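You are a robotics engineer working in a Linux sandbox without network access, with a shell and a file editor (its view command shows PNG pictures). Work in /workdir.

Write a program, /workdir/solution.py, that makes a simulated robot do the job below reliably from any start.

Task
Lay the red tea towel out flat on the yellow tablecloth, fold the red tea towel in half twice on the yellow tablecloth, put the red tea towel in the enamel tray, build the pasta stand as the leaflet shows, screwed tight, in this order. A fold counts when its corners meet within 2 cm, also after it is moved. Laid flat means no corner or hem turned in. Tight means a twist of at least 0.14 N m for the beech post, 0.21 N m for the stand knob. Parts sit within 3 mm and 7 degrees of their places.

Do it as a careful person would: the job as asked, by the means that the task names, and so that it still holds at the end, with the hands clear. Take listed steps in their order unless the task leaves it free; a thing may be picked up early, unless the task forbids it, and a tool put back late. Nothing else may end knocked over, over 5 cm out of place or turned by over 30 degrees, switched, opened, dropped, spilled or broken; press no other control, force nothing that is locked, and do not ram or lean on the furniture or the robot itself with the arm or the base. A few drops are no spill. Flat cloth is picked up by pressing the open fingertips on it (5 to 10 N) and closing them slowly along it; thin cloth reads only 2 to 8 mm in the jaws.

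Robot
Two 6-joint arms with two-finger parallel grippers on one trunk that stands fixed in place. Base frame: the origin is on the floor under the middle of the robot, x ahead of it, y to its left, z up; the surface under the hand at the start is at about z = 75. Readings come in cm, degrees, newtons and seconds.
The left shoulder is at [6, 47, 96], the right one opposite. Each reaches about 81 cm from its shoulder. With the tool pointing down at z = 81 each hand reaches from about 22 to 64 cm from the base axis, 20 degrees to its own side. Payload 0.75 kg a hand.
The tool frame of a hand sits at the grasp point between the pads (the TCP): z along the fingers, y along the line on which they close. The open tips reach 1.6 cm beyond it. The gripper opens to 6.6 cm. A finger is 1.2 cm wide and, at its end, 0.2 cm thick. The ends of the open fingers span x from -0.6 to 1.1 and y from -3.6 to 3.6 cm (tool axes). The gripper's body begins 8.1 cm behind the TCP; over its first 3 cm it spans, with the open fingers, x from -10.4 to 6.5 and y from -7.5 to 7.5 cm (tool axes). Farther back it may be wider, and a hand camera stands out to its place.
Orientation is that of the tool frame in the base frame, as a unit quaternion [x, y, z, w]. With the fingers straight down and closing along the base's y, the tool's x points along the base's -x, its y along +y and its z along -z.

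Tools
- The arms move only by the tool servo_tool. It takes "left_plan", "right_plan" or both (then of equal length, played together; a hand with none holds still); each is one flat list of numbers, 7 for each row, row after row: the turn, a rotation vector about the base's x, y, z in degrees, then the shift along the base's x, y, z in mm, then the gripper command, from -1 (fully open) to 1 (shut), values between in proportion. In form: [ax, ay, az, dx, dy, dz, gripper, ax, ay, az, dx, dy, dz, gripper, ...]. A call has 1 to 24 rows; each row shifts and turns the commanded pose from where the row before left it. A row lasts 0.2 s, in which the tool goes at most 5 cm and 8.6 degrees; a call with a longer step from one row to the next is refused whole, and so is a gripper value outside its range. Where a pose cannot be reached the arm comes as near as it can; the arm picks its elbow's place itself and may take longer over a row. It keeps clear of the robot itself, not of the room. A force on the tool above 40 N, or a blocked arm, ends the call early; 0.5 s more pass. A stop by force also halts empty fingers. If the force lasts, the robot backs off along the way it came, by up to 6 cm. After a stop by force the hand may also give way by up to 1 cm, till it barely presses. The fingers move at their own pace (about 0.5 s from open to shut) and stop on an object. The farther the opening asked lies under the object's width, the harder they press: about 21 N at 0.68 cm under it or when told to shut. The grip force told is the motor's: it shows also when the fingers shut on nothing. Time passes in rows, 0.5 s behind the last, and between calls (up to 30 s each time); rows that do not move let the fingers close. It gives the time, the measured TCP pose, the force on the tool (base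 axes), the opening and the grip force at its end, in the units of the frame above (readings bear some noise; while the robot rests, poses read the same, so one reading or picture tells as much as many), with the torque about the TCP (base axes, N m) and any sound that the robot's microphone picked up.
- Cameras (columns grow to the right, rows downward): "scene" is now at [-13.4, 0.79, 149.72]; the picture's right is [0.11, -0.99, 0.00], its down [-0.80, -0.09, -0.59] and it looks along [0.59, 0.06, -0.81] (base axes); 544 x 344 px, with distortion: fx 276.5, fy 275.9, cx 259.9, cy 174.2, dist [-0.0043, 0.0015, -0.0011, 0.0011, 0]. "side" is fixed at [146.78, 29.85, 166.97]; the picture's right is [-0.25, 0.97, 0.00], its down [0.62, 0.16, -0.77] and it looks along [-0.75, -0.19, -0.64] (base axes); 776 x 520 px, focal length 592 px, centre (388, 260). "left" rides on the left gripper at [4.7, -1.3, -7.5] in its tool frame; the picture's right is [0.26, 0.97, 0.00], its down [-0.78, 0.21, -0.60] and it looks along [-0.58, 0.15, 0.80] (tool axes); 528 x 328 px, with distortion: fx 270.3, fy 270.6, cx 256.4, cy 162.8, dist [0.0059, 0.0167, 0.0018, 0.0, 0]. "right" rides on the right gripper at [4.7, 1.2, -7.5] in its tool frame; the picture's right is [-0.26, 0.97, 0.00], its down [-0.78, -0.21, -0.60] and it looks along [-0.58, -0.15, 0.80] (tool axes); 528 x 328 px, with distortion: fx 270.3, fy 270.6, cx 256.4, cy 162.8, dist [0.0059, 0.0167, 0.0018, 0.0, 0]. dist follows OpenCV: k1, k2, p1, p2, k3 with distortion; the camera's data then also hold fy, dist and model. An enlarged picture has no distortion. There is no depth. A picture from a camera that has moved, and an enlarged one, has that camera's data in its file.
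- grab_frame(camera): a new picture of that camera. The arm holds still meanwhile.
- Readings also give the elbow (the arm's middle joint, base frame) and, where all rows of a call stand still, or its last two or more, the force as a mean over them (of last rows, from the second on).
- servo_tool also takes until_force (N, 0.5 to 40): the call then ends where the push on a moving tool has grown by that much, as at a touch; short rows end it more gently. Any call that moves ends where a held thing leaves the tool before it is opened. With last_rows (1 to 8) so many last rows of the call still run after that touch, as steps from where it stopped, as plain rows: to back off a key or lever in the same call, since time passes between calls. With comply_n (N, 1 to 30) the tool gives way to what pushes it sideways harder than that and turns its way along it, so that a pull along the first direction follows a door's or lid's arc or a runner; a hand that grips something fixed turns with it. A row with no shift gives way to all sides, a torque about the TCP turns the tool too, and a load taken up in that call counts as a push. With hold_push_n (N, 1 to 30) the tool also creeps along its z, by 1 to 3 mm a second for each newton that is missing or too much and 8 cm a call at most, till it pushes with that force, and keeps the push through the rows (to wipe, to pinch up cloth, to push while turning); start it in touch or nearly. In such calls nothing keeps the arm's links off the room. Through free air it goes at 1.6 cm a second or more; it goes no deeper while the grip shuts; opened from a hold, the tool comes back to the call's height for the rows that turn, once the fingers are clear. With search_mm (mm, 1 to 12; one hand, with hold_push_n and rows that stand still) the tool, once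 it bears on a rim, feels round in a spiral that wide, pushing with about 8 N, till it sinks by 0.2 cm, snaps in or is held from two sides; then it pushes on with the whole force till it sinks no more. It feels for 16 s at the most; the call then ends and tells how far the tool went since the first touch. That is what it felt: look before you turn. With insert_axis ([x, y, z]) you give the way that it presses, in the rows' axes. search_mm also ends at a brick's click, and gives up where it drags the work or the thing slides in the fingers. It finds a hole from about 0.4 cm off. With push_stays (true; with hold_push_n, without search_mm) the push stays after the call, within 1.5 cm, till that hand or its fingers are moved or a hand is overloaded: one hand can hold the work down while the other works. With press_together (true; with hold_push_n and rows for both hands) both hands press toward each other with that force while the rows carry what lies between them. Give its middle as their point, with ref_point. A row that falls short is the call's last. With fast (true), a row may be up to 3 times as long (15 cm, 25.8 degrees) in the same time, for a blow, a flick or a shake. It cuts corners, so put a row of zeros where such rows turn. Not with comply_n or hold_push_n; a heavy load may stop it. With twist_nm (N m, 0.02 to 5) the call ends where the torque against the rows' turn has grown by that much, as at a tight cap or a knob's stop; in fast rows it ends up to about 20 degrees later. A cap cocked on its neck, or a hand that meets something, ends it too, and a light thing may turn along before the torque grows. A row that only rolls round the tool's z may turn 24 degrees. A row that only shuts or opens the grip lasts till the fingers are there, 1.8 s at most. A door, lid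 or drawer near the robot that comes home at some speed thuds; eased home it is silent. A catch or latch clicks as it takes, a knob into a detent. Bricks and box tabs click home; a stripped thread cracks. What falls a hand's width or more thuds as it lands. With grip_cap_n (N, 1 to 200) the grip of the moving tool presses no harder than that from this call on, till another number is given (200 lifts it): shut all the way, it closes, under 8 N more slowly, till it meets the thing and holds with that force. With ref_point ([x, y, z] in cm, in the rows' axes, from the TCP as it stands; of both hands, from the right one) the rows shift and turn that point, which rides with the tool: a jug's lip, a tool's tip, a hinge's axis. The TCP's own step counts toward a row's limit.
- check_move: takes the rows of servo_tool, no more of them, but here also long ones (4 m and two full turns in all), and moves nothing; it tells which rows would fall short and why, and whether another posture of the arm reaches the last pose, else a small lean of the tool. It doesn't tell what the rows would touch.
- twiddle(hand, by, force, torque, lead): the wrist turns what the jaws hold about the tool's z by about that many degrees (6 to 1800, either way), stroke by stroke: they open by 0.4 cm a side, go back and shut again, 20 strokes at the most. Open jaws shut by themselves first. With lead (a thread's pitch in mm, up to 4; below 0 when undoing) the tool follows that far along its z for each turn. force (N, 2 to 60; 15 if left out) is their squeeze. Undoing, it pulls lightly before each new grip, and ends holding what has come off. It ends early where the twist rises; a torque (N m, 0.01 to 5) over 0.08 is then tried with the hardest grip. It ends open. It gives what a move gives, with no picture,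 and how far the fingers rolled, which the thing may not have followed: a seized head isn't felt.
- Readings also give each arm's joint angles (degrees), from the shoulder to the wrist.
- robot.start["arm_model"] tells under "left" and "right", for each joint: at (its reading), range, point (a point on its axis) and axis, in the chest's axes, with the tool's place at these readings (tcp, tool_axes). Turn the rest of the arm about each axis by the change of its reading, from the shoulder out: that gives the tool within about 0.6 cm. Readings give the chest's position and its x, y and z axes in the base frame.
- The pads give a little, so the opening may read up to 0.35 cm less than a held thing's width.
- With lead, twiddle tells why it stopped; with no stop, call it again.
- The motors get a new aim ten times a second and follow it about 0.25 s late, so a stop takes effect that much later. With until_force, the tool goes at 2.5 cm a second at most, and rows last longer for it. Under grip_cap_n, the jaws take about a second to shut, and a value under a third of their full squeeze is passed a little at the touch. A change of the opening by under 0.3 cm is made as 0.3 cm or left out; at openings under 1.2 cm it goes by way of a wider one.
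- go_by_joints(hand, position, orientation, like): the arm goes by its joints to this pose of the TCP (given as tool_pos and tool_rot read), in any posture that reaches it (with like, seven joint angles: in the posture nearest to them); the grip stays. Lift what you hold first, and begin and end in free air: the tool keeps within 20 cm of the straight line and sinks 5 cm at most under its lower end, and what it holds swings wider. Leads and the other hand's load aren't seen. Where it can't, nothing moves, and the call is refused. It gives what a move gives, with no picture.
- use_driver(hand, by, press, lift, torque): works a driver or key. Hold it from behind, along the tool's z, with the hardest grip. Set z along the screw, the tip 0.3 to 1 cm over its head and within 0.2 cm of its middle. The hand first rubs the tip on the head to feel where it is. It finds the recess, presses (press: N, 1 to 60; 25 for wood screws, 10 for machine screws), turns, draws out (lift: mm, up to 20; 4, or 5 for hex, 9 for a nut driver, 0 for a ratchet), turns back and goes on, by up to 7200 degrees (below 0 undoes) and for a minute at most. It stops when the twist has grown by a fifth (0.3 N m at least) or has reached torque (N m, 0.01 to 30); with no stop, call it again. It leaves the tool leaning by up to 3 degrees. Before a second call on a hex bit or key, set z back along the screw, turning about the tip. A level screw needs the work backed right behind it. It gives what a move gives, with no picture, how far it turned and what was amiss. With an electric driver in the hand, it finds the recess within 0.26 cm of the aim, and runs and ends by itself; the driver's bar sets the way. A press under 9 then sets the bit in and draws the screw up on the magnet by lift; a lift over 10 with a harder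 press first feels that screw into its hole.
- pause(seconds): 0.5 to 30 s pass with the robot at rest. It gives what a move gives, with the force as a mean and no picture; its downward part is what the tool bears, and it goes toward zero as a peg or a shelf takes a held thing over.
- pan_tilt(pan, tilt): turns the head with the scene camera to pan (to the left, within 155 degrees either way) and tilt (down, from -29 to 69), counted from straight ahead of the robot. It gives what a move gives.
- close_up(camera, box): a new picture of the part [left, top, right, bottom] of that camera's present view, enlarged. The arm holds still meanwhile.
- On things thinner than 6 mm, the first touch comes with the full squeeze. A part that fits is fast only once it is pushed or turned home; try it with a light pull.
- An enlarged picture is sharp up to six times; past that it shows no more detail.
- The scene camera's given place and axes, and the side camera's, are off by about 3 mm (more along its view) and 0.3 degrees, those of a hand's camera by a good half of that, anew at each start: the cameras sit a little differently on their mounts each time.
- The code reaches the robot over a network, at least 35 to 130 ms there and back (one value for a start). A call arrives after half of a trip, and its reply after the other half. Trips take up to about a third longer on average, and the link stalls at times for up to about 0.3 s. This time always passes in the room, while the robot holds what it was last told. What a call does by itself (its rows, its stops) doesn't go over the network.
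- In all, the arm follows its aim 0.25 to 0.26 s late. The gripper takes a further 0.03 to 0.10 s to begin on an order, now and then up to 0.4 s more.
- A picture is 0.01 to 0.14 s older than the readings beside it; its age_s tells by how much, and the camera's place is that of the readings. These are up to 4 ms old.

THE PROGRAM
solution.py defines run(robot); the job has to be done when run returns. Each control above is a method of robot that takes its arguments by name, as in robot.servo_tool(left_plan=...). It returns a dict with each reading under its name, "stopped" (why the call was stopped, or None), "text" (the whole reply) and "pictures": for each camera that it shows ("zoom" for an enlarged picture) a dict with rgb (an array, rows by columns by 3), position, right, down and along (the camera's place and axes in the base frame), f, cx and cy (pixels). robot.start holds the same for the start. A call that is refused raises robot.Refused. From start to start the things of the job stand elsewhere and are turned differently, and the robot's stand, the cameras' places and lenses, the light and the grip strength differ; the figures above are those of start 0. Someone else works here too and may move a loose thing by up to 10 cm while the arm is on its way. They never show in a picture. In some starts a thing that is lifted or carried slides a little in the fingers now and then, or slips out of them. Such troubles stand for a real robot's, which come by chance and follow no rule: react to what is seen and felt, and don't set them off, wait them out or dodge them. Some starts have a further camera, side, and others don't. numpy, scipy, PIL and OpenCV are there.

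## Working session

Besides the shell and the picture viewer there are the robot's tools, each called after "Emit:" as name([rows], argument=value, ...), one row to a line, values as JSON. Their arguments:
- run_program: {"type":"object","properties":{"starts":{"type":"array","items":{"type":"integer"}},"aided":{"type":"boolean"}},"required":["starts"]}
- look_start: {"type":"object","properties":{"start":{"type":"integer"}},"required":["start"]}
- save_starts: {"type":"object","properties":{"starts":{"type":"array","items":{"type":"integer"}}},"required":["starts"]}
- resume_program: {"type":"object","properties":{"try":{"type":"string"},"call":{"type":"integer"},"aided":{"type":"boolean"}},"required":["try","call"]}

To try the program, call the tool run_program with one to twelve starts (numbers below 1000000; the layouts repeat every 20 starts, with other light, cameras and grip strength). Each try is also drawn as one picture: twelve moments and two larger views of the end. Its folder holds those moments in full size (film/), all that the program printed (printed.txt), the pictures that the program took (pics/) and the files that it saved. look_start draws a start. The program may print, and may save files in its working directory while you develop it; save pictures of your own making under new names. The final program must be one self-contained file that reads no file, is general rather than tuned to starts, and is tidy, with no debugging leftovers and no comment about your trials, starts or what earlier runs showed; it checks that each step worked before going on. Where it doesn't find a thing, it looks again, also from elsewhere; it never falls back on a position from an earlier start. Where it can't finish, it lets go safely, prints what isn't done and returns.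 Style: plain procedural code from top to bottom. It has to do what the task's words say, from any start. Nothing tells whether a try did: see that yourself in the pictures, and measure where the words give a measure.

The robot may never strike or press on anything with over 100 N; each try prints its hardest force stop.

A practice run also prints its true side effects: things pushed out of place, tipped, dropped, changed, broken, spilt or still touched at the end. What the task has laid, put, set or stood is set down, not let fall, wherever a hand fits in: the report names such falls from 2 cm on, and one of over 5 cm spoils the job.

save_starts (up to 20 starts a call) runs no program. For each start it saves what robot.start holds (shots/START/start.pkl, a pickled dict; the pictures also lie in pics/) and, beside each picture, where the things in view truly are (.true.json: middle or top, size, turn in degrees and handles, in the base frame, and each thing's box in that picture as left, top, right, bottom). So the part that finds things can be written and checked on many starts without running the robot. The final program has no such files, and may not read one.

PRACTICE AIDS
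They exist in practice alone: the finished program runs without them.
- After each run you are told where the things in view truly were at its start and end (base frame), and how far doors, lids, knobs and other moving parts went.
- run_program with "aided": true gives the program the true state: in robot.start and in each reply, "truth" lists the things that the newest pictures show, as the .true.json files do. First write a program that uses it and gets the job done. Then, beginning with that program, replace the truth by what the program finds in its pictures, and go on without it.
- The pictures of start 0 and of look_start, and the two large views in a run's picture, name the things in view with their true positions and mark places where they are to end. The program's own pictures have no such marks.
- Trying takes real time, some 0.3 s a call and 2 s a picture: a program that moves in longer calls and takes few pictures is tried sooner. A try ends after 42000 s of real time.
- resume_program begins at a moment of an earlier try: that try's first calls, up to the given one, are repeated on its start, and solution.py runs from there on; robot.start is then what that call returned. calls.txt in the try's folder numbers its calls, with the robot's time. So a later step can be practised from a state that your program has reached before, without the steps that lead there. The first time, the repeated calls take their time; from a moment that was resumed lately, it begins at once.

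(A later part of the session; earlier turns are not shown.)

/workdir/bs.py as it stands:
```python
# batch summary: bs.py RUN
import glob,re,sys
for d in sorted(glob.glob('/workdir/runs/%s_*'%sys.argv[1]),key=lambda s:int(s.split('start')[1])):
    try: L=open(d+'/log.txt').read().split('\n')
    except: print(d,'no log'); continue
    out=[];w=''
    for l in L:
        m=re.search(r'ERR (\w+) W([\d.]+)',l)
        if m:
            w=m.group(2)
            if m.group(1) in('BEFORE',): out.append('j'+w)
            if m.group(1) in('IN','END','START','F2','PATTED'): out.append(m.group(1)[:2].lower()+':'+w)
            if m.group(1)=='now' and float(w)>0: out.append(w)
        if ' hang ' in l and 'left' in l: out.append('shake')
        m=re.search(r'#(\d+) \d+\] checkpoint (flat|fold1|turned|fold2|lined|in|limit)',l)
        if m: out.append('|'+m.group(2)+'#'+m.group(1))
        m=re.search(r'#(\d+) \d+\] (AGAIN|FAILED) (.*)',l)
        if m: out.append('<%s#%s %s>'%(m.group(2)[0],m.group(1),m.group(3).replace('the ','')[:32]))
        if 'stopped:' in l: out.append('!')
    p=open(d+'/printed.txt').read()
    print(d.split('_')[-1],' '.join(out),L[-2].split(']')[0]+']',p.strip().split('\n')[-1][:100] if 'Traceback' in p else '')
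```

Emit:
run_program(starts=[120,121,122,123,124,125,126,127,128,129,140,141], aided=true)

```text
start 120: the program ran to its end; ended at 1287 s after 923 calls; force stops 0; side effects: none; picture: runs/148_start120/film.png
truly, at the start (base frame, cm): red tea towel middle [46.5, 27.3, 76.0], its own corners [[29.7, 34.5, 75.1], [28.4, 21.3, 75.1], [63.8, 21.8, 75.1], [61.5, 36.3, 75.1]], 51% lying open; yellow tablecloth top [58.6, 16.1, 75.0], turned -90.0 degrees; towel tray top [39.6, 48.6, 75.4], turned -75.0 degrees; marble foot middle [50.1, 3.1, 77.6], turned -90.0 degrees; walnut hub middle [34.6, 5.1, 77.0], turned -90.0 degrees; brass washer middle [49.1, -12.9, 76.9], turned -90.0 degrees; drying rod middle [36.1, -2.4, 77.1], turned -90.0 degrees; drying rod middle [36.1, -6.2, 77.1], turned -90.0 degrees; drying rod middle [36.1, -10.0, 77.1], turned -90.0 degrees; drying rod middle [36.1, -13.8, 77.1], turned -90.0 degrees; drying rod middle [36.1, -17.6, 77.1], turned -90.0 degrees; drying rod middle [36.1, -21.4, 77.1], turned -90.0 degrees; drying rod middle [36.1, -25.3, 77.1], turned -90.0 degrees; drying rod middle [36.1, -29.0, 77.1], turned -90.0 degrees; beech post middle [55.6, -17.8, 77.7], turned 0.0 degrees; stand knob middle [49.1, -20.9, 77.4], turned -90.0 degrees
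truly, at the end (base frame, cm): red tea towel middle [38.8, 47.5, 76.0], its own corners [[49.2, 45.7, 77.4], [44.4, 58.3, 75.5], [46.1, 56.1, 75.8], [47.6, 47.3, 78.7]], 28% lying open; yellow tablecloth top [58.6, 16.1, 75.0], turned -90.0 degrees; towel tray top [39.2, 48.0, 75.4], turned -75.0 degrees; marble foot middle [42.4, 19.6, 76.7], turned 96.0 degrees; walnut hub middle [42.4, 19.6, 98.3], turned 151.0 degrees; brass washer middle [42.4, 19.6, 99.6], turned -166.0 degrees; drying rod middle [40.0, 27.9, 98.1], turned -164.0 degrees; drying rod middle [50.7, 21.9, 98.1], turned 105.0 degrees; drying rod middle [44.7, 11.4, 98.1], turned 16.0 degrees; drying rod middle [34.2, 17.1, 98.1], turned -72.0 degrees; drying rod middle [34.9, 23.7, 98.1], turned -118.0 degrees; drying rod middle [46.7, 27.1, 98.1], turned 151.0 degrees; drying rod middle [49.9, 15.4, 98.1], turned 61.0 degrees; drying rod middle [38.3, 12.1, 98.1], turned -28.0 degrees; beech post middle [42.4, 19.6, 89.1], turned -39.0 degrees; stand knob middle [42.4, 19.6, 101.4], turned 62.0 degrees
The folded towel is in the tray and the pasta stand is built.

start 121: the program ran to its end; ended at 459 s after 272 calls; force stops 0; side effects: none; picture: runs/148_start121/film.png
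truly, at the start (base frame, cm): red tea towel middle [44.4, 25.1, 75.9], its own corners [[26.8, 29.2, 75.1], [27.8, 15.8, 75.1], [62.3, 22.8, 75.1], [57.6, 36.5, 75.1]], 52% lying open; yellow tablecloth top [58.6, 16.1, 75.0], turned -90.0 degrees; towel tray top [38.9, 52.2, 75.4], turned -88.0 degrees; marble foot middle [50.1, 3.1, 77.6], turned -90.0 degrees; walnut hub middle [34.6, 5.1, 77.0], turned -90.0 degrees; brass washer middle [49.1, -12.9, 76.9], turned -90.0 degrees; drying rod middle [36.1, -2.4, 77.1], turned -90.0 degrees; drying rod middle [36.1, -6.2, 77.1], turned -90.0 degrees; drying rod middle [36.1, -10.0, 77.1], turned -90.0 degrees; drying rod middle [36.1, -13.8, 77.1], turned -90.0 degrees; drying rod middle [36.1, -17.6, 77.1], turned -90.0 degrees; drying rod middle [36.1, -21.4, 77.1], turned -90.0 degrees; drying rod middle [36.1, -25.2, 77.1], turned -90.0 degrees; drying rod middle [36.1, -29.0, 77.1], turned -90.0 degrees; beech post middle [55.6, -17.8, 77.7], turned 0.0 degrees; stand knob middle [49.1, -20.9, 77.4], turned -90.0 degrees
truly, at the end (base frame, cm): red tea towel middle [43.7, 31.5, 75.5], its own corners [[25.8, 41.9, 75.1], [27.5, 19.5, 75.7], [62.7, 23.3, 75.1], [60.9, 43.9, 75.4]], 80% lying open; yellow tablecloth top [58.6, 16.1, 75.0], turned -90.0 degrees; towel tray top [39.1, 52.3, 75.4], turned -88.0 degrees; marble foot middle [51.3, 26.3, 76.8], turned -75.0 degrees; walnut hub middle [35.1, 7.4, 77.0], turned -89.0 degrees; brass washer middle [49.5, -11.6, 76.6], turned -88.0 degrees; drying rod middle [36.7, 0.1, 77.1], turned -89.0 degrees; drying rod middle [36.8, -3.7, 77.1], turned -89.0 degrees; drying rod middle [36.8, -7.5, 77.1], turned -89.0 degrees; drying rod middle [36.9, -11.3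, 77.1], turned -89.0 degrees; drying rod middle [36.9, -15.1, 77.1], turned -89.0 degrees; drying rod middle [37.0, -18.9, 77.1], turned -89.0 degrees; drying rod middle [37.0, -22.7, 77.1], turned -89.0 degrees; drying rod middle [37.1, -26.5, 77.1], turned -89.0 degrees; beech post middle [56.5, -15.3, 77.7], turned -179.0 degrees; stand knob middle [49.9, -18.4, 77.4], turned -89.0 degrees
Trying again: the towel does not lie flat.
Trying again: the towel does not lie flat.
Trying again: the towel does not lie flat.
Trying again: the towel does not lie flat.
Gave up laying the towel flat, folding it twice and putting it in the tray, because the towel does not lie flat.
Trying again: the left arm does not reach [67.0, 6.0, 83.0].
Trying again: an arm was stopped on its way.
Gave up building the pasta stand, because an arm was stopped on its way.
Not done: laying the towel flat, folding it twice and putting it in the tray; building the pasta stand.

start 122: the program ran to its end; ended at 1462 s after 1090 calls; force stops 0; side effects: none; picture: runs/148_start122/film.png
truly, at the start (base frame, cm): red tea towel middle [39.4, 23.3, 76.2], its own corners [[22.1, 29.7, 75.1], [22.0, 16.5, 75.1], [56.8, 18.7, 75.1], [54.0, 33.0, 75.1]], 48% lying open; yellow tablecloth top [58.6, 16.1, 75.0], turned -90.0 degrees; towel tray top [41.1, 51.1, 75.4], turned -90.0 degrees; marble foot middle [50.1, 3.1, 77.6], turned -90.0 degrees; walnut hub middle [34.6, 5.1, 77.0], turned -90.0 degrees; brass washer middle [49.1, -12.9, 76.9], turned -90.0 degrees; drying rod middle [36.1, -2.4, 77.1], turned -90.0 degrees; drying rod middle [36.1, -6.2, 77.1], turned -90.0 degrees; drying rod middle [36.1, -10.0, 77.1], turned -90.0 degrees; drying rod middle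 [36.1, -13.8, 77.1], turned -90.0 degrees; drying rod middle [36.1, -17.6, 77.1], turned -90.0 degrees; drying rod middle [36.1, -21.4, 77.1], turned -90.0 degrees; drying rod middle [36.1, -25.2, 77.1], turned -90.0 degrees; drying rod middle [36.1, -29.0, 77.1], turned -90.0 degrees; beech post middle [55.6, -17.8, 77.7], turned 0.0 degrees; stand knob middle [49.1, -20.9, 77.4], turned -90.0 degrees
truly, at the end (base frame, cm): red tea towel middle [39.6, 49.0, 76.0], its own corners [[49.3, 53.3, 76.5], [46.4, 56.2, 76.3], [48.7, 55.0, 75.5], [49.3, 55.9, 75.8]], 28% lying open; yellow tablecloth top [58.6, 16.1, 75.0], turned -90.0 degrees; towel tray top [40.8, 50.1, 75.4], turned -89.0 degrees; marble foot middle [41.4, 20.0, 76.7], turned 122.0 degrees; walnut hub middle [41.4, 20.0, 98.3], turned 150.0 degrees; brass washer middle [41.4, 20.1, 99.6], turned -170.0 degrees; drying rod middle [39.1, 28.3, 98.1], turned -164.0 degrees; drying rod middle [49.7, 22.1, 98.1], turned 104.0 degrees; drying rod middle [43.7, 11.8, 98.1], turned 16.0 degrees; drying rod middle [33.1, 17.8, 98.1], turned -75.0 degrees; drying rod middle [33.9, 24.2, 98.1], turned -119.0 degrees; drying rod middle [45.7, 27.5, 98.1], turned 150.0 degrees; drying rod middle [48.8, 15.7, 98.1], turned 60.0 degrees; drying rod middle [37.2, 12.6, 98.1], turned -29.0 degrees; beech post middle [41.4, 20.0, 89.1], turned -33.0 degrees; stand knob middle [41.4, 20.0, 101.3], turned 58.0 degrees
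Trying again: the towel does not lie flat.
Trying again: a rod does not go into the hub.
The folded towel is in the tray and the pasta stand is built.

start 123: the program ran to its end; ended at 493 s after 299 calls; force stops 0; side effects: none; picture: runs/148_start123/film.png
truly, at the start (base frame, cm): red tea towel middle [46.3, 26.5, 75.9], its own corners [[29.9, 33.9, 75.1], [28.1, 20.8, 75.1], [63.4, 20.1, 75.1], [61.7, 34.9, 75.1]], 51% lying open; yellow tablecloth top [58.6, 16.1, 75.0], turned -90.0 degrees; towel tray top [41.3, 52.3, 75.4], turned -93.0 degrees; marble foot middle [50.1, 3.1, 77.6], turned -90.0 degrees; walnut hub middle [34.6, 5.1, 77.0], turned -90.0 degrees; brass washer middle [49.1, -12.9, 76.9], turned -90.0 degrees; drying rod middle [36.1, -2.4, 77.1], turned -90.0 degrees; drying rod middle [36.1, -6.2, 77.1], turned -90.0 degrees; drying rod middle [36.1, -10.0, 77.1], turned -90.0 degrees; drying rod middle [36.1, -13.8, 77.1], turned -90.0 degrees; drying rod middle [36.1, -17.6, 77.1], turned -90.0 degrees; drying rod middle [36.1, -21.4, 77.1], turned -90.0 degrees; drying rod middle [36.1, -25.2, 77.1], turned -90.0 degrees; drying rod middle [36.1, -29.0, 77.1], turned -90.0 degrees; beech post middle [55.6, -17.8, 77.7], turned 0.0 degrees; stand knob middle [49.1, -20.9, 77.4], turned -90.0 degrees
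truly, at the end (base frame, cm): red tea towel middle [45.8, 31.2, 75.6], its own corners [[26.3, 42.5, 75.5], [29.1, 20.0, 75.1], [63.7, 22.7, 75.5], [64.0, 41.5, 75.1]], 73% lying open; yellow tablecloth top [58.6, 16.1, 75.0], turned -90.0 degrees; towel tray top [41.3, 52.0, 75.4], turned -93.0 degrees; marble foot middle [51.7, 24.3, 76.8], turned -105.0 degrees; walnut hub middle [34.7, 5.5, 77.0], turned -90.0 degrees; brass washer middle [49.2, -12.5, 76.9], turned -90.0 degrees; drying rod middle [36.3, -1.8, 77.1], turned -90.0 degrees; drying rod middle [36.3, -5.6, 77.1], turned -90.0 degrees; drying rod middle [36.3, -9.4, 77.1], turned -90.0 degrees; drying rod middle [36.4, -13.2, 77.1], turned -90.0 degrees; drying rod middle [36.4, -17.0, 77.1], turned -90.0 degrees; drying rod middle [36.4, -20.8, 77.1], turned -90.0 degrees; drying rod middle [36.4, -24.6, 77.1], turned -90.0 degrees; drying rod middle [36.4, -28.4, 77.1], turned -90.0 degrees; beech post middle [55.9, -17.2, 77.7], turned -180.0 degrees; stand knob middle [49.3, -20.3, 77.4], turned -90.0 degrees
Trying again: the towel does not lie flat.
Trying again: the towel does not lie flat.
Trying again: the towel does not lie flat.
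Trying again: the towel does not lie flat.
Gave up laying the towel flat, folding it twice and putting it in the tray, because the towel does not lie flat.
Trying again: the left arm does not reach [67.0, 4.0, 83.0].
Trying again: an arm was stopped on its way.
Gave up building the pasta stand, because an arm was stopped on its way.
Not done: laying the towel flat, folding it twice and putting it in the tray; building the pasta stand.

start 124: the program ran to its end; ended at 1637 s after 1205 calls; force stops 0; side effects: none; picture: runs/148_start124/film.png
truly, at the start (base frame, cm): red tea towel middle [41.8, 24.1, 75.9], its own corners [[25.4, 31.3, 75.1], [23.8, 18.0, 75.1], [59.0, 18.5, 75.1], [56.8, 32.9, 75.1]], 52% lying open; yellow tablecloth top [58.6, 16.1, 75.0], turned -90.0 degrees; towel tray top [40.9, 46.1, 75.4], turned -87.0 degrees; marble foot middle [50.1, 3.1, 77.6], turned -90.0 degrees; walnut hub middle [34.6, 5.1, 77.0], turned -90.0 degrees; brass washer middle [49.1, -12.9, 76.9], turned -90.0 degrees; drying rod middle [36.1, -2.4, 77.1], turned -90.0 degrees; drying rod middle [36.1, -6.2, 77.1], turned -90.0 degrees; drying rod middle [36.1, -10.0, 77.1], turned -90.0 degrees; drying rod middle [36.1, -13.8, 77.1], turned -90.0 degrees; drying rod middle [36.1, -17.6, 77.1], turned -90.0 degrees; drying rod middle [36.1, -21.4, 77.1], turned -90.0 degrees; drying rod middle [36.1, -25.2, 77.1], turned -90.0 degrees; drying rod middle [36.1, -29.0, 77.1], turned -90.0 degrees; beech post middle [55.6, -17.8, 77.7], turned 0.0 degrees; stand knob middle [49.1, -20.9, 77.4], turned -90.0 degrees
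truly, at the end (base frame, cm): red tea towel middle [41.0, 46.2, 76.0], its own corners [[48.7, 53.8, 76.5], [47.1, 52.7, 75.5], [49.9, 52.4, 75.5], [49.9, 55.8, 75.5]], 30% lying open; yellow tablecloth top [58.6, 16.1, 75.0], turned -90.0 degrees; towel tray top [40.2, 45.5, 75.4], turned -85.0 degrees; marble foot middle [42.1, 20.0, 76.7], turned 72.0 degrees; walnut hub middle [42.1, 20.0, 98.3], turned 150.0 degrees; brass washer middle [42.2, 20.0, 99.6], turned -171.0 degrees; drying rod middle [33.3, -3.6, 76.4], turned 96.0 degrees; drying rod middle [39.8, 28.3, 98.1], turned -164.0 degrees; drying rod middle [50.4, 22.4, 98.1], turned 107.0 degrees; drying rod middle [44.3, 11.7, 98.1], turned 15.0 degrees; drying rod middle [33.9, 17.8, 98.1], turned -75.0 degrees; drying rod middle [34.8, 24.4, 98.1], turned -120.0 degrees; drying rod middle [46.3, 27.5, 98.1], turned 151.0 degrees; drying rod middle [49.5, 15.6, 98.1], turned 59.0 degrees; beech post middle [42.1, 20.0, 89.1], turned -80.0 degrees; stand knob middle [42.1, 20.0, 101.3], turned 51.0 degrees
Trying again: the towel does not lie flat.
Trying again: an arm was stopped on its way.
Trying again: a rod does not go into the hub.
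Trying again: a rod does not go into the hub.
Trying again: a rod does not go into the hub.
Trying again: the fingers miss the rod.
Trying again: the fingers miss the rod.
Trying again: the fingers miss the rod.
Trying again: the fingers miss the rod.
Trying again: the fingers miss the rod.
Gave up building the pasta stand, because the fingers miss the rod.
Not done: building the pasta stand.

start 125: the program ran to its end; ended at 1459 s after 980 calls; force stops 0; side effects: towel tray was pushed out of place; picture: runs/148_start125/film.png
truly, at the start (base frame, cm): red tea towel middle [47.1, 25.1, 76.2], its own corners [[30.8, 33.2, 75.1], [29.1, 20.2, 75.1], [63.6, 18.9, 75.1], [62.8, 33.1, 75.1]], 48% lying open; yellow tablecloth top [58.6, 16.1, 75.0], turned -90.0 degrees; towel tray top [40.5, 48.4, 75.4], turned -86.0 degrees; marble foot middle [50.1, 3.1, 77.6], turned -90.0 degrees; walnut hub middle [34.6, 5.1, 77.0], turned -90.0 degrees; brass washer middle [49.1, -12.9, 76.9], turned -90.0 degrees; drying rod middle [36.1, -2.4, 77.1], turned -90.0 degrees; drying rod middle [36.1, -6.2, 77.1], turned -90.0 degrees; drying rod middle [36.1, -10.0, 77.1], turned -90.0 degrees; drying rod middle [36.1, -13.8, 77.1], turned -90.0 degrees; drying rod middle [36.1, -17.6, 77.1], turned -90.0 degrees; drying rod middle [36.1, -21.4, 77.1], turned -90.0 degrees; drying rod middle [36.1, -25.2, 77.1], turned -90.0 degrees; drying rod middle [36.1, -29.0, 77.1], turned -90.0 degrees; beech post middle [55.6, -17.8, 77.7], turned 0.0 degrees; stand knob middle [49.1, -20.9, 77.4], turned -90.0 degrees
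truly, at the end (base frame, cm): red tea towel middle [38.3, 43.0, 76.5], its own corners [[48.6, 52.7, 75.5], [27.7, 47.3, 75.1], [25.6, 49.4, 75.1], [46.8, 55.6, 75.9]], 44% lying open; yellow tablecloth top [58.6, 16.1, 75.0], turned -90.0 degrees; towel tray top [43.2, 47.9, 75.4], turned 3.0 degrees; marble foot middle [41.4, 20.5, 76.7], turned -3.0 degrees; walnut hub middle [41.4, 20.5, 98.3], turned 63.0 degrees; brass washer middle [41.4, 20.5, 99.6], turned 100.0 degrees; drying rod middle [38.9, 28.7, 98.1], turned -163.0 degrees; drying rod middle [49.5, 23.2, 98.1], turned 109.0 degrees; drying rod middle [44.1, 12.4, 98.1], turned 19.0 degrees; drying rod middle [33.2, 17.9, 98.1], turned -72.0 degrees; drying rod middle [33.9, 24.5, 98.1], turned -118.0 degrees; drying rod middle [45.3, 28.1, 98.1], turned 154.0 degrees; drying rod middle [49.0, 16.6, 98.1], turned 63.0 degrees; drying rod middle [37.6, 12.8, 98.1], turned -26.0 degrees; beech post middle [41.4, 20.5, 89.1], turned -154.0 degrees; stand knob middle [41.4, 20.5, 101.3], turned -29.0 degrees
Trying again: the tray did not come along.
Trying again: the tray has been moved.
Trying again: the tray did not come along.
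Gave up laying the towel flat, folding it twice and putting it in the tray, because the tray did not come along.
Trying again: the fingers miss the knob.
Trying again: a rod does not go into the hub.
Not done: laying the towel flat, folding it twice and putting it in the tray.

start 126: the program ran to its end; ended at 1289 s after 840 calls; force stops 0; side effects: none; picture: runs/148_start126/film.png
truly, at the start (base frame, cm): red tea towel middle [46.7, 21.2, 75.9], its own corners [[29.3, 26.4, 75.1], [29.5, 12.9, 75.1], [64.4, 17.7, 75.1], [60.4, 31.8, 75.1]], 51% lying open; yellow tablecloth top [58.6, 11.1, 75.0], turned -90.0 degrees; towel tray top [41.5, 43.1, 75.4], turned -89.0 degrees; marble foot middle [50.1, -1.9, 77.6], turned -90.0 degrees; walnut hub middle [34.6, 0.1, 77.0], turned -90.0 degrees; brass washer middle [49.1, -17.9, 76.9], turned -90.0 degrees; drying rod middle [36.1, -7.4, 77.1], turned -90.0 degrees; drying rod middle [36.1, -11.2, 77.1], turned -90.0 degrees; drying rod middle [36.1, -15.0, 77.1], turned -90.0 degrees; drying rod middle [36.1, -18.8, 77.1], turned -90.0 degrees; drying rod middle [36.1, -22.6, 77.1], turned -90.0 degrees; drying rod middle [36.1, -26.4, 77.1], turned -90.0 degrees; drying rod middle [36.1, -30.2, 77.1], turned -90.0 degrees; drying rod middle [36.1, -34.0, 77.1], turned -90.0 degrees; beech post middle [55.6, -22.8, 77.7], turned 0.0 degrees; stand knob middle [49.1, -25.9, 77.4], turned -90.0 degrees
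truly, at the end (base frame, cm): red tea towel middle [41.0, 43.2, 76.1], its own corners [[49.0, 50.2, 76.1], [48.0, 51.1, 75.7], [49.3, 50.8, 75.7], [48.9, 51.5, 75.8]], 27% lying open; yellow tablecloth top [58.6, 11.1, 75.0], turned -90.0 degrees; towel tray top [41.4, 42.5, 75.4], turned -87.0 degrees; marble foot middle [41.5, 19.7, 76.7], turned 161.0 degrees; walnut hub middle [41.5, 19.7, 98.3], turned -163.0 degrees; brass washer middle [41.5, 19.7, 99.6], turned -119.0 degrees; drying rod middle [34.0, 23.9, 98.1], turned -119.0 degrees; drying rod middle [45.7, 27.2, 98.1], turned 151.0 degrees; drying rod middle [49.1, 15.7, 98.1], turned 63.0 degrees; drying rod middle [31.8, 1.2, 76.4], turned -26.0 degrees; drying rod middle [36.1, -22.5, 77.1], turned -89.0 degrees; drying rod middle [36.1, -26.3, 77.1], turned -90.0 degrees; drying rod middle [36.2, -30.1, 77.1], turned -89.0 degrees; drying rod middle [36.2, -33.9, 77.1], turned -89.0 degrees; beech post middle [41.5, 19.7, 89.1], turned 18.0 degrees; stand knob middle [41.5, 19.7, 101.4], turned 114.0 degrees
Trying again: the towel does not lie flat.
Trying again: the rod is not seen in the right hand.
Trying again: the rod is not seen in the right hand.
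Trying again: the rod is not seen in the right hand.
Trying again: the rod is not seen in the right hand.
Trying again: the rod is not seen in the right hand.
Gave up building the pasta stand, because the rod is not seen in the right hand.
Not done: building the pasta stand.

start 127: the program ran to its end; ended at 1265 s after 821 calls; force stops 0; side effects: none; picture: runs/148_start127/film.png
truly, at the start (base frame, cm): red tea towel middle [41.6, 25.1, 76.1], its own corners [[24.3, 31.3, 75.1], [24.4, 18.0, 75.1], [59.0, 20.9, 75.1], [56.0, 35.0, 75.1]], 49% lying open; yellow tablecloth top [58.6, 16.1, 75.0], turned -90.0 degrees; towel tray top [40.8, 50.9, 75.4], turned -93.0 degrees; marble foot middle [50.1, 3.1, 77.6], turned -90.0 degrees; walnut hub middle [34.6, 5.1, 77.0], turned -90.0 degrees; brass washer middle [49.1, -12.9, 76.9], turned -90.0 degrees; drying rod middle [36.1, -2.4, 77.1], turned -90.0 degrees; drying rod middle [36.1, -6.2, 77.1], turned -90.0 degrees; drying rod middle [36.1, -10.0, 77.1], turned -90.0 degrees; drying rod middle [36.1, -13.8, 77.1], turned -90.0 degrees; drying rod middle [36.1, -17.6, 77.1], turned -90.0 degrees; drying rod middle [36.1, -21.4, 77.1], turned -90.0 degrees; drying rod middle [36.1, -25.2, 77.1], turned -90.0 degrees; drying rod middle [36.1, -29.0, 77.1], turned -90.0 degrees; beech post middle [55.6, -17.8, 77.7], turned 0.0 degrees; stand knob middle [49.1, -20.9, 77.4], turned -90.0 degrees
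truly, at the end (base frame, cm): red tea towel middle [42.3, 49.8, 75.9], its own corners [[50.5, 55.6, 76.9], [49.3, 56.7, 75.6], [52.2, 56.8, 76.0], [52.2, 54.8, 77.2]], 29% lying open; yellow tablecloth top [58.6, 16.1, 75.0], turned -90.0 degrees; towel tray top [42.3, 50.1, 75.4], turned -90.0 degrees; marble foot middle [40.5, 19.5, 76.7], turned -119.0 degrees; walnut hub middle [40.5, 19.5, 98.3], turned -80.0 degrees; brass washer middle [40.5, 19.5, 99.6], turned -49.0 degrees; drying rod middle [35.9, -3.3, 77.1], turned -89.0 degrees; drying rod middle [36.0, -7.1, 77.1], turned -89.0 degrees; drying rod middle [36.1, -10.9, 77.1], turned -89.0 degrees; drying rod middle [36.1, -14.7, 77.1], turned -89.0 degrees; drying rod middle [36.2, -18.5, 77.1], turned -89.0 degrees; drying rod middle [36.3, -22.3, 77.1], turned -89.0 degrees; drying rod middle [36.3, -26.1, 77.1], turned -89.0 degrees; drying rod middle [36.4, -29.9, 77.1], turned -89.0 degrees; beech post middle [40.5, 19.5, 89.1], turned 86.0 degrees; stand knob middle [40.5, 19.5, 101.3], turned -175.0 degrees
Trying again: the towel does not lie flat.
Trying again: the towel is not where both hands reach it.
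Trying again: the tray did not come along.
Trying again: the fingers miss the washer.
Trying again: the rod is not where it was.
Trying again: the rod is not where it was.
Trying again: the rod is not where it was.
Trying again: the rod is not where it was.
Trying again: the rod is not where it was.
Gave up building the pasta stand, because the rod is not where it was.
Not done: building the pasta stand.

start 128: the program ran to its end; ended at 1200 s after 637 calls; force stops 0; side effects: none; picture: runs/148_start128/film.png
truly, at the start (base frame, cm): red tea towel middle [41.6, 25.3, 75.9], its own corners [[24.1, 30.5, 75.1], [24.5, 17.0, 75.1], [59.3, 22.1, 75.1], [55.5, 35.9, 75.1]], 52% lying open; yellow tablecloth top [58.6, 16.1, 75.0], turned -90.0 degrees; towel tray top [39.6, 52.8, 75.4], turned -81.0 degrees; marble foot middle [50.1, 3.1, 77.6], turned -90.0 degrees; walnut hub middle [34.6, 5.1, 77.0], turned -90.0 degrees; brass washer middle [49.1, -12.9, 76.9], turned -90.0 degrees; drying rod middle [36.1, -2.4, 77.1], turned -90.0 degrees; drying rod middle [36.1, -6.2, 77.1], turned -90.0 degrees; drying rod middle [36.1, -10.0, 77.1], turned -90.0 degrees; drying rod middle [36.1, -13.8, 77.1], turned -90.0 degrees; drying rod middle [36.1, -17.6, 77.1], turned -90.0 degrees; drying rod middle [36.1, -21.4, 77.1], turned -90.0 degrees; drying rod middle [36.1, -25.2, 77.1], turned -90.0 degrees; drying rod middle [36.1, -29.0, 77.1], turned -90.0 degrees; beech post middle [55.6, -17.8, 77.7], turned 0.0 degrees; stand knob middle [49.1, -20.9, 77.4], turned -90.0 degrees
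truly, at the end (base frame, cm): red tea towel middle [40.6, 28.6, 76.0], its own corners [[47.6, 38.4, 75.5], [39.4, 30.1, 76.8], [40.2, 11.2, 79.7], [35.4, 24.7, 75.2]], 34% lying open; yellow tablecloth top [58.6, 16.1, 75.0], turned -90.0 degrees; towel tray top [40.3, 52.2, 75.4], turned -80.0 degrees; marble foot middle [53.5, 19.8, 76.7], turned 177.0 degrees; walnut hub middle [35.5, 5.5, 77.0], turned -91.0 degrees; brass washer middle [49.7, -12.7, 76.9], turned -91.0 degrees; drying rod middle [36.9, -2.0, 77.1], turned -91.0 degrees; drying rod middle [36.8, -5.8, 77.1], turned -91.0 degrees; drying rod middle [36.7, -9.6, 77.1], turned -91.0 degrees; drying rod middle [36.7, -13.4, 77.1], turned -91.0 degrees; drying rod middle [36.6, -17.2, 77.1], turned -91.0 degrees; drying rod middle [36.5, -21.0, 77.1], turned -91.0 degrees; drying rod middle [36.5, -24.8, 77.1], turned -91.0 degrees; drying rod middle [36.4, -28.6, 77.1], turned -91.0 degrees; beech post middle [53.5, 19.8, 89.1], turned 17.0 degrees; stand knob middle [49.6, -20.7, 77.4], turned -91.0 degrees
Trying again: the towel does not lie flat.
Trying again: the towel slipped from a hand.
Trying again: the towel does not lie flat.
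Trying again: the towel does not lie flat.
Gave up laying the towel flat, folding it twice and putting it in the tray, because a hand did not get hold of the towel.
Trying again: the left arm does not reach [53.0, 20.0, 103.0].
Trying again: the left arm does not reach [53.0, 20.0, 103.0].
Trying again: the left arm does not reach [53.0, 20.0, 103.0].
Gave up building the pasta stand, because the left arm does not reach [53.0, 20.0, 103.0].
Not done: laying the towel flat, folding it twice and putting it in the tray; building the pasta stand.

start 129: the program ran to its end; ended at 1349 s after 945 calls; force stops 0; side effects: none; picture: runs/148_start129/film.png
truly, at the start (base frame, cm): red tea towel middle [40.1, 26.7, 76.1], its own corners [[22.6, 31.7, 75.1], [23.0, 18.9, 75.1], [57.8, 23.0, 75.1], [54.2, 37.1, 75.1]], 49% lying open; yellow tablecloth top [58.6, 16.1, 75.0], turned -90.0 degrees; towel tray top [38.7, 49.9, 75.4], turned -98.0 degrees; marble foot middle [50.1, 3.1, 77.6], turned -90.0 degrees; walnut hub middle [34.6, 5.1, 77.0], turned -90.0 degrees; brass washer middle [49.1, -12.9, 76.9], turned -90.0 degrees; drying rod middle [36.1, -2.4, 77.1], turned -90.0 degrees; drying rod middle [36.1, -6.2, 77.1], turned -90.0 degrees; drying rod middle [36.1, -10.0, 77.1], turned -90.0 degrees; drying rod middle [36.1, -13.8, 77.1], turned -90.0 degrees; drying rod middle [36.1, -17.6, 77.1], turned -90.0 degrees; drying rod middle [36.1, -21.4, 77.1], turned -90.0 degrees; drying rod middle [36.1, -25.2, 77.1], turned -90.0 degrees; drying rod middle [36.1, -29.0, 77.1], turned -90.0 degrees; beech post middle [55.6, -17.8, 77.7], turned 0.0 degrees; stand knob middle [49.1, -20.9, 77.4], turned -90.0 degrees
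truly, at the end (base frame, cm): red tea towel middle [36.6, 48.4, 76.1], its own corners [[45.6, 42.8, 76.4], [45.2, 55.2, 75.5], [45.3, 54.3, 75.6], [46.4, 54.8, 75.8]], 26% lying open; yellow tablecloth top [58.6, 16.1, 75.0], turned -90.0 degrees; towel tray top [38.0, 49.2, 75.4], turned -98.0 degrees; marble foot middle [41.5, 20.4, 76.7], turned -89.0 degrees; walnut hub middle [41.5, 20.4, 98.3], turned 153.0 degrees; brass washer middle [41.4, 20.3, 99.6], turned -179.0 degrees; drying rod middle [38.7, 28.5, 98.1], turned -161.0 degrees; drying rod middle [49.6, 23.1, 98.1], turned 109.0 degrees; drying rod middle [44.0, 12.2, 98.1], turned 17.0 degrees; drying rod middle [33.3, 17.6, 98.1], turned -71.0 degrees; drying rod middle [33.9, 24.4, 98.1], turned -118.0 degrees; drying rod middle [45.4, 28.0, 98.1], turned 153.0 degrees; drying rod middle [49.1, 16.5, 98.1], turned 64.0 degrees; drying rod middle [37.6, 12.7, 98.1], turned -27.0 degrees; beech post middle [41.5, 20.4, 89.1], turned 119.0 degrees; stand knob middle [41.5, 20.4, 101.3], turned 73.0 degrees
Trying again: a rod does not go into the hub.
The folded towel is in the tray and the pasta stand is built.

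start 140: the program ran to its end; ended at 1048 s after 776 calls; force stops 0; side effects: none; picture: runs/148_start140/film.png
truly, at the start (base frame, cm): red tea towel middle [46.5, 27.3, 76.0], its own corners [[29.7, 34.5, 75.1], [28.4, 21.3, 75.1], [63.8, 21.8, 75.1], [61.5, 36.3, 75.1]], 51% lying open; yellow tablecloth top [58.6, 16.1, 75.0], turned -90.0 degrees; towel tray top [39.6, 48.6, 75.4], turned -75.0 degrees; marble foot middle [50.1, 3.1, 77.6], turned -90.0 degrees; walnut hub middle [34.6, 5.1, 77.0], turned -90.0 degrees; brass washer middle [49.1, -12.9, 76.9], turned -90.0 degrees; drying rod middle [36.1, -2.4, 77.1], turned -90.0 degrees; drying rod middle [36.1, -6.2, 77.1], turned -90.0 degrees; drying rod middle [36.1, -10.0, 77.1], turned -90.0 degrees; drying rod middle [36.1, -13.8, 77.1], turned -90.0 degrees; drying rod middle [36.1, -17.6, 77.1], turned -90.0 degrees; drying rod middle [36.1, -21.4, 77.1], turned -90.0 degrees; drying rod middle [36.1, -25.3, 77.1], turned -90.0 degrees; drying rod middle [36.1, -29.0, 77.1], turned -90.0 degrees; beech post middle [55.6, -17.8, 77.7], turned 0.0 degrees; stand knob middle [49.1, -20.9, 77.4], turned -90.0 degrees
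truly, at the end (base frame, cm): red tea towel middle [37.5, 46.9, 75.9], its own corners [[45.8, 53.5, 76.7], [44.7, 55.8, 75.5], [44.8, 55.9, 75.7], [43.5, 55.8, 76.1]], 29% lying open; yellow tablecloth top [58.6, 16.1, 75.0], turned -90.0 degrees; towel tray top [38.8, 47.4, 75.4], turned -74.0 degrees; marble foot middle [42.8, 20.8, 76.7], turned -91.0 degrees; walnut hub middle [42.8, 20.8, 98.3], turned -51.0 degrees; brass washer middle [42.8, 20.8, 99.6], turned -5.0 degrees; drying rod middle [35.7, -2.1, 77.1], turned -90.0 degrees; drying rod middle [35.8, -5.9, 77.1], turned -90.0 degrees; drying rod middle [35.8, -9.7, 77.1], turned -90.0 degrees; drying rod middle [35.8, -13.5, 77.1], turned -90.0 degrees; drying rod middle [35.9, -17.3, 77.1], turned -90.0 degrees; drying rod middle [35.9, -21.1, 77.1], turned -90.0 degrees; drying rod middle [35.9, -24.9, 77.1], turned -90.0 degrees; drying rod middle [35.9, -28.7, 77.1], turned -90.0 degrees; beech post middle [42.8, 20.8, 89.1], turned 96.0 degrees; stand knob middle [48.9, -20.5, 77.4], turned -90.0 degrees
Trying again: the towel does not lie flat.
Trying again: the washer is not seated.
Trying again: the washer is not found.
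Trying again: the washer is not found.
Gave up building the pasta stand, because the washer is not found.
Not done: building the pasta stand.

start 141: the program ran to its end; ended at 790 s after 547 calls; force stops 0; side effects: none; picture: runs/148_start141/film.png
truly, at the start (base frame, cm): red tea towel middle [44.4, 25.1, 75.9], its own corners [[26.8, 29.2, 75.1], [27.8, 15.8, 75.1], [62.3, 22.8, 75.1], [57.6, 36.5, 75.1]], 52% lying open; yellow tablecloth top [58.6, 16.1, 75.0], turned -90.0 degrees; towel tray top [38.9, 52.2, 75.4], turned -88.0 degrees; marble foot middle [50.1, 3.1, 77.6], turned -90.0 degrees; walnut hub middle [34.6, 5.1, 77.0], turned -90.0 degrees; brass washer middle [49.1, -12.9, 76.9], turned -90.0 degrees; drying rod middle [36.1, -2.4, 77.1], turned -90.0 degrees; drying rod middle [36.1, -6.2, 77.1], turned -90.0 degrees; drying rod middle [36.1, -10.0, 77.1], turned -90.0 degrees; drying rod middle [36.1, -13.8, 77.1], turned -90.0 degrees; drying rod middle [36.1, -17.6, 77.1], turned -90.0 degrees; drying rod middle [36.1, -21.4, 77.1], turned -90.0 degrees; drying rod middle [36.1, -25.2, 77.1], turned -90.0 degrees; drying rod middle [36.1, -29.0, 77.1], turned -90.0 degrees; beech post middle [55.6, -17.8, 77.7], turned 0.0 degrees; stand knob middle [49.1, -20.9, 77.4], turned -90.0 degrees
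truly, at the end (base frame, cm): red tea towel middle [32.8, 22.5, 75.8], its own corners [[32.0, 32.0, 75.4], [24.3, 29.1, 75.1], [27.7, 33.3, 75.1], [28.4, 33.3, 76.1]], 31% lying open; yellow tablecloth top [58.6, 16.1, 75.0], turned -90.0 degrees; towel tray top [39.0, 51.0, 75.4], turned -89.0 degrees; marble foot middle [47.9, 19.6, 76.7], turned -104.0 degrees; walnut hub middle [51.4, 19.3, 80.1], turned -75.0 degrees; brass washer middle [49.0, -12.8, 76.9], turned -90.0 degrees; drying rod middle [36.1, -2.3, 77.1], turned -90.0 degrees; drying rod middle [36.1, -6.1, 77.1], turned -90.0 degrees; drying rod middle [36.1, -9.9, 77.1], turned -90.0 degrees; drying rod middle [36.1, -13.7, 77.1], turned -90.0 degrees; drying rod middle [36.1, -17.5, 77.1], turned -90.0 degrees; drying rod middle [36.0, -21.3, 77.1], turned -90.0 degrees; drying rod middle [36.0, -25.2, 77.1], turned -90.0 degrees; drying rod middle [36.0, -29.0, 77.1], turned -90.0 degrees; beech post middle [47.9, 19.6, 89.1], turned 88.0 degrees; stand knob middle [49.0, -20.8, 77.4], turned -90.0 degrees
Trying again: the right arm does not reach [33.0, 14.0, 78.0].
Trying again: the towel does not lie evenly.
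Gave up laying the towel flat, folding it twice and putting it in the tray, because the towel does not lie evenly.
Trying again: the hub does not go on.
Trying again: the hub does not go on.
Trying again: the hub is not seen at the stand.
Gave up building the pasta stand, because the hub is not seen at the stand.
Not done: laying the towel flat, folding it twice and putting it in the tray; building the pasta stand.
```

```bash
cd /workdir && python3 bs.py 148 | cut -c1-220 | head -120; wc -l src/*.py
```

```text
start120 shake |flat#97 |fold1#156 1.0 pa:1.0 pa:1.0 |turned#181 1.0 |fold2#232 10.1 |lined#244 10.1 st:10.1 in:11.8 |in#264 en:11.9 ! ! ! ! ! [1287#923 2012] 
start121 shake <A#101 towel does not lie flat> shake <A#133 towel does not lie flat> shake <A#164 towel does not lie flat> shake <A#200 towel does not lie flat> shake <F#251 towel does not lie flat> <A#265 left arm does 
start122 shake <A#114 towel does not lie flat> shake |flat#151 |fold1#209 2.0 pa:2.1 pa:2.2 |turned#234 2.2 |fold2#292 4.1 |lined#304 4.1 st:4.1 in:5.0 |in#322 j5.0 j4.2 j4.2 en:4.1 ! ! ! ! ! <A#1029 a rod does not go in
start123 shake <A#100 towel does not lie flat> ! shake <A#140 towel does not lie flat> shake <A#185 towel does not lie flat> shake <A#228 towel does not lie flat> ! shake <F#279 towel does not lie flat> <A#292 left arm d
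start124 shake <A#101 towel does not lie flat> shake |flat#132 |fold1#190 1.7 pa:1.7 pa:1.7 |turned#215 1.7 |fold2#279 3.8 |lined#291 3.8 st:3.8 in:4.2 |in#309 j4.2 pa:3.6 j3.6 pa:4.0 j4.0 pa:4.0 en:4.2 ! ! ! ! ! ! <A#73
start125 shake |flat#98 |fold1#171 2.1 pa:2.3 pa:2.3 |turned#196 2.3 |fold2#253 10.0 <A#265 tray did not come along> 10.0 |lined#275 10.0 st:10.0 in:3.5 <A#298 tray has been moved> <A#311 tray did not come along> <F#320 
start126 ! shake <A#101 towel does not lie flat> shake |flat#131 |fold1#183 0.8 pa:0.7 pa:0.8 |turned#208 0.8 |fold2#262 2.0 |lined#274 2.0 st:2.0 in:2.2 |in#295 j2.2 pa:1.8 j1.8 en:1.4 ! ! ! ! ! ! ! <A#824 rod is not se
start127 shake <A#100 towel does not lie flat> <A#140 towel is not where both hands re> shake |flat#171 |fold1#236 2.5 pa:2.7 pa:2.7 |turned#261 2.7 |fold2#317 3.8 <A#329 tray did not come along> 3.8 |lined#339 3.8 st:3.
start128 shake <A#100 towel does not lie flat> ! <A#118 towel slipped from a hand> ! shake <A#230 towel does not lie flat> ! ! shake <A#352 towel does not lie flat> <F#471 a hand did not get hold of towel> ! ! ! <A#633 l
start129 shake |flat#112 |fold1#159 1.8 pa:1.1 pa:1.1 |turned#184 1.1 |fold2#239 9.9 |lined#251 9.9 st:9.9 in:1.2 |in#271 en:11.5 ! ! ! ! <A#716 a rod does not go into hub> [1349#945 2169] 
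start140 shake <A#99 towel does not lie flat> shake |flat#132 |fold1#197 1.3 pa:1.2 pa:1.1 |turned#222 1.1 |fold2#286 2.4 |lined#298 2.4 st:2.4 in:3.8 |in#319 j3.8 pa:3.5 j3.5 pa:3.4 j3.3 pa:3.3 en:3.3 ! ! <A#610 washer 
start141 shake |flat#102 |fold1#161 2.5 pa:2.7 pa:2.7 |turned#186 2.7 <A#243 right arm does not reach [33.0, > 8.2 <A#246 towel does not lie evenly> 8.2 <F#256 towel does not lie evenly> ! ! ! <A#457 hub does not go on> 
   107 src/_e.py
   146 src/cloth.py
   417 src/core.py
    58 src/dev.py
    34 src/e1.py
    30 src/e10.py
    36 src/e11.py
    31 src/e12.py
    25 src/e13.py
    21 src/e14.py
    37 src/e15.py
    42 src/e16.py
    22 src/e17.py
    49 src/e18.py
    43 src/e19.py
    28 src/e2.py
    27 src/e20.py
    26 src/e21.py
     5 src/e22.py
    14 src/e23.py
     7 src/e24.py
     9 src/e25.py
     5 src/e26.py
    17 src/e27.py
     8 src/e28.py
    11 src/e29.py
    33 src/e3.py
    15 src/e30.py
    16 src/e31.py
     6 src/e32.py
    20 src/e33.py
     8 src/e34.py
    15 src/e35.py
     4 src/e36.py
     7 src/e37.py
    71 src/e38.py
    12 src/e39.py
    40 src/e4.py
     5 src/e40.py
    11 src/e41.py
     8 src/e42.py
    15 src/e43.py
     4 src/e44.py
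     7 src/e45.py
     8 src/e46.py
     6 src/e47.py
    18 src/e48.py
    24 src/e49.py
    71 src/e5.py
    26 src/e50.py
    23 src/e51.py
    34 src/e52.py
    19 src/e53.py
     8 src/e54.py
     8 src/e55.py
     9 src/e56.py
    18 src/e57.py
    15 src/e58.py
    56 src/e6.py
    24 src/e7.py
    23 src/e8.py
    25 src/e9.py
    35 src/exp1.py
    26 src/exp2.py
    41 src/main.py
   222 src/parts.py
    13 src/s1.py
     5 src/s10.py
     8 src/s2.py
    27 src/s3.py
     8 src/s4.py
    16 src/s5.py
    14 src/s6.py
    44 src/s7.py
    11 src/s8.py
    10 src/s9.py
   597 src/stand.py
     5 src/t1.py
    15 src/t2.py
    29 src/t3.py
   704 src/towel.py
   355 src/vision.py
    78 src/x.py
  4230 total
```

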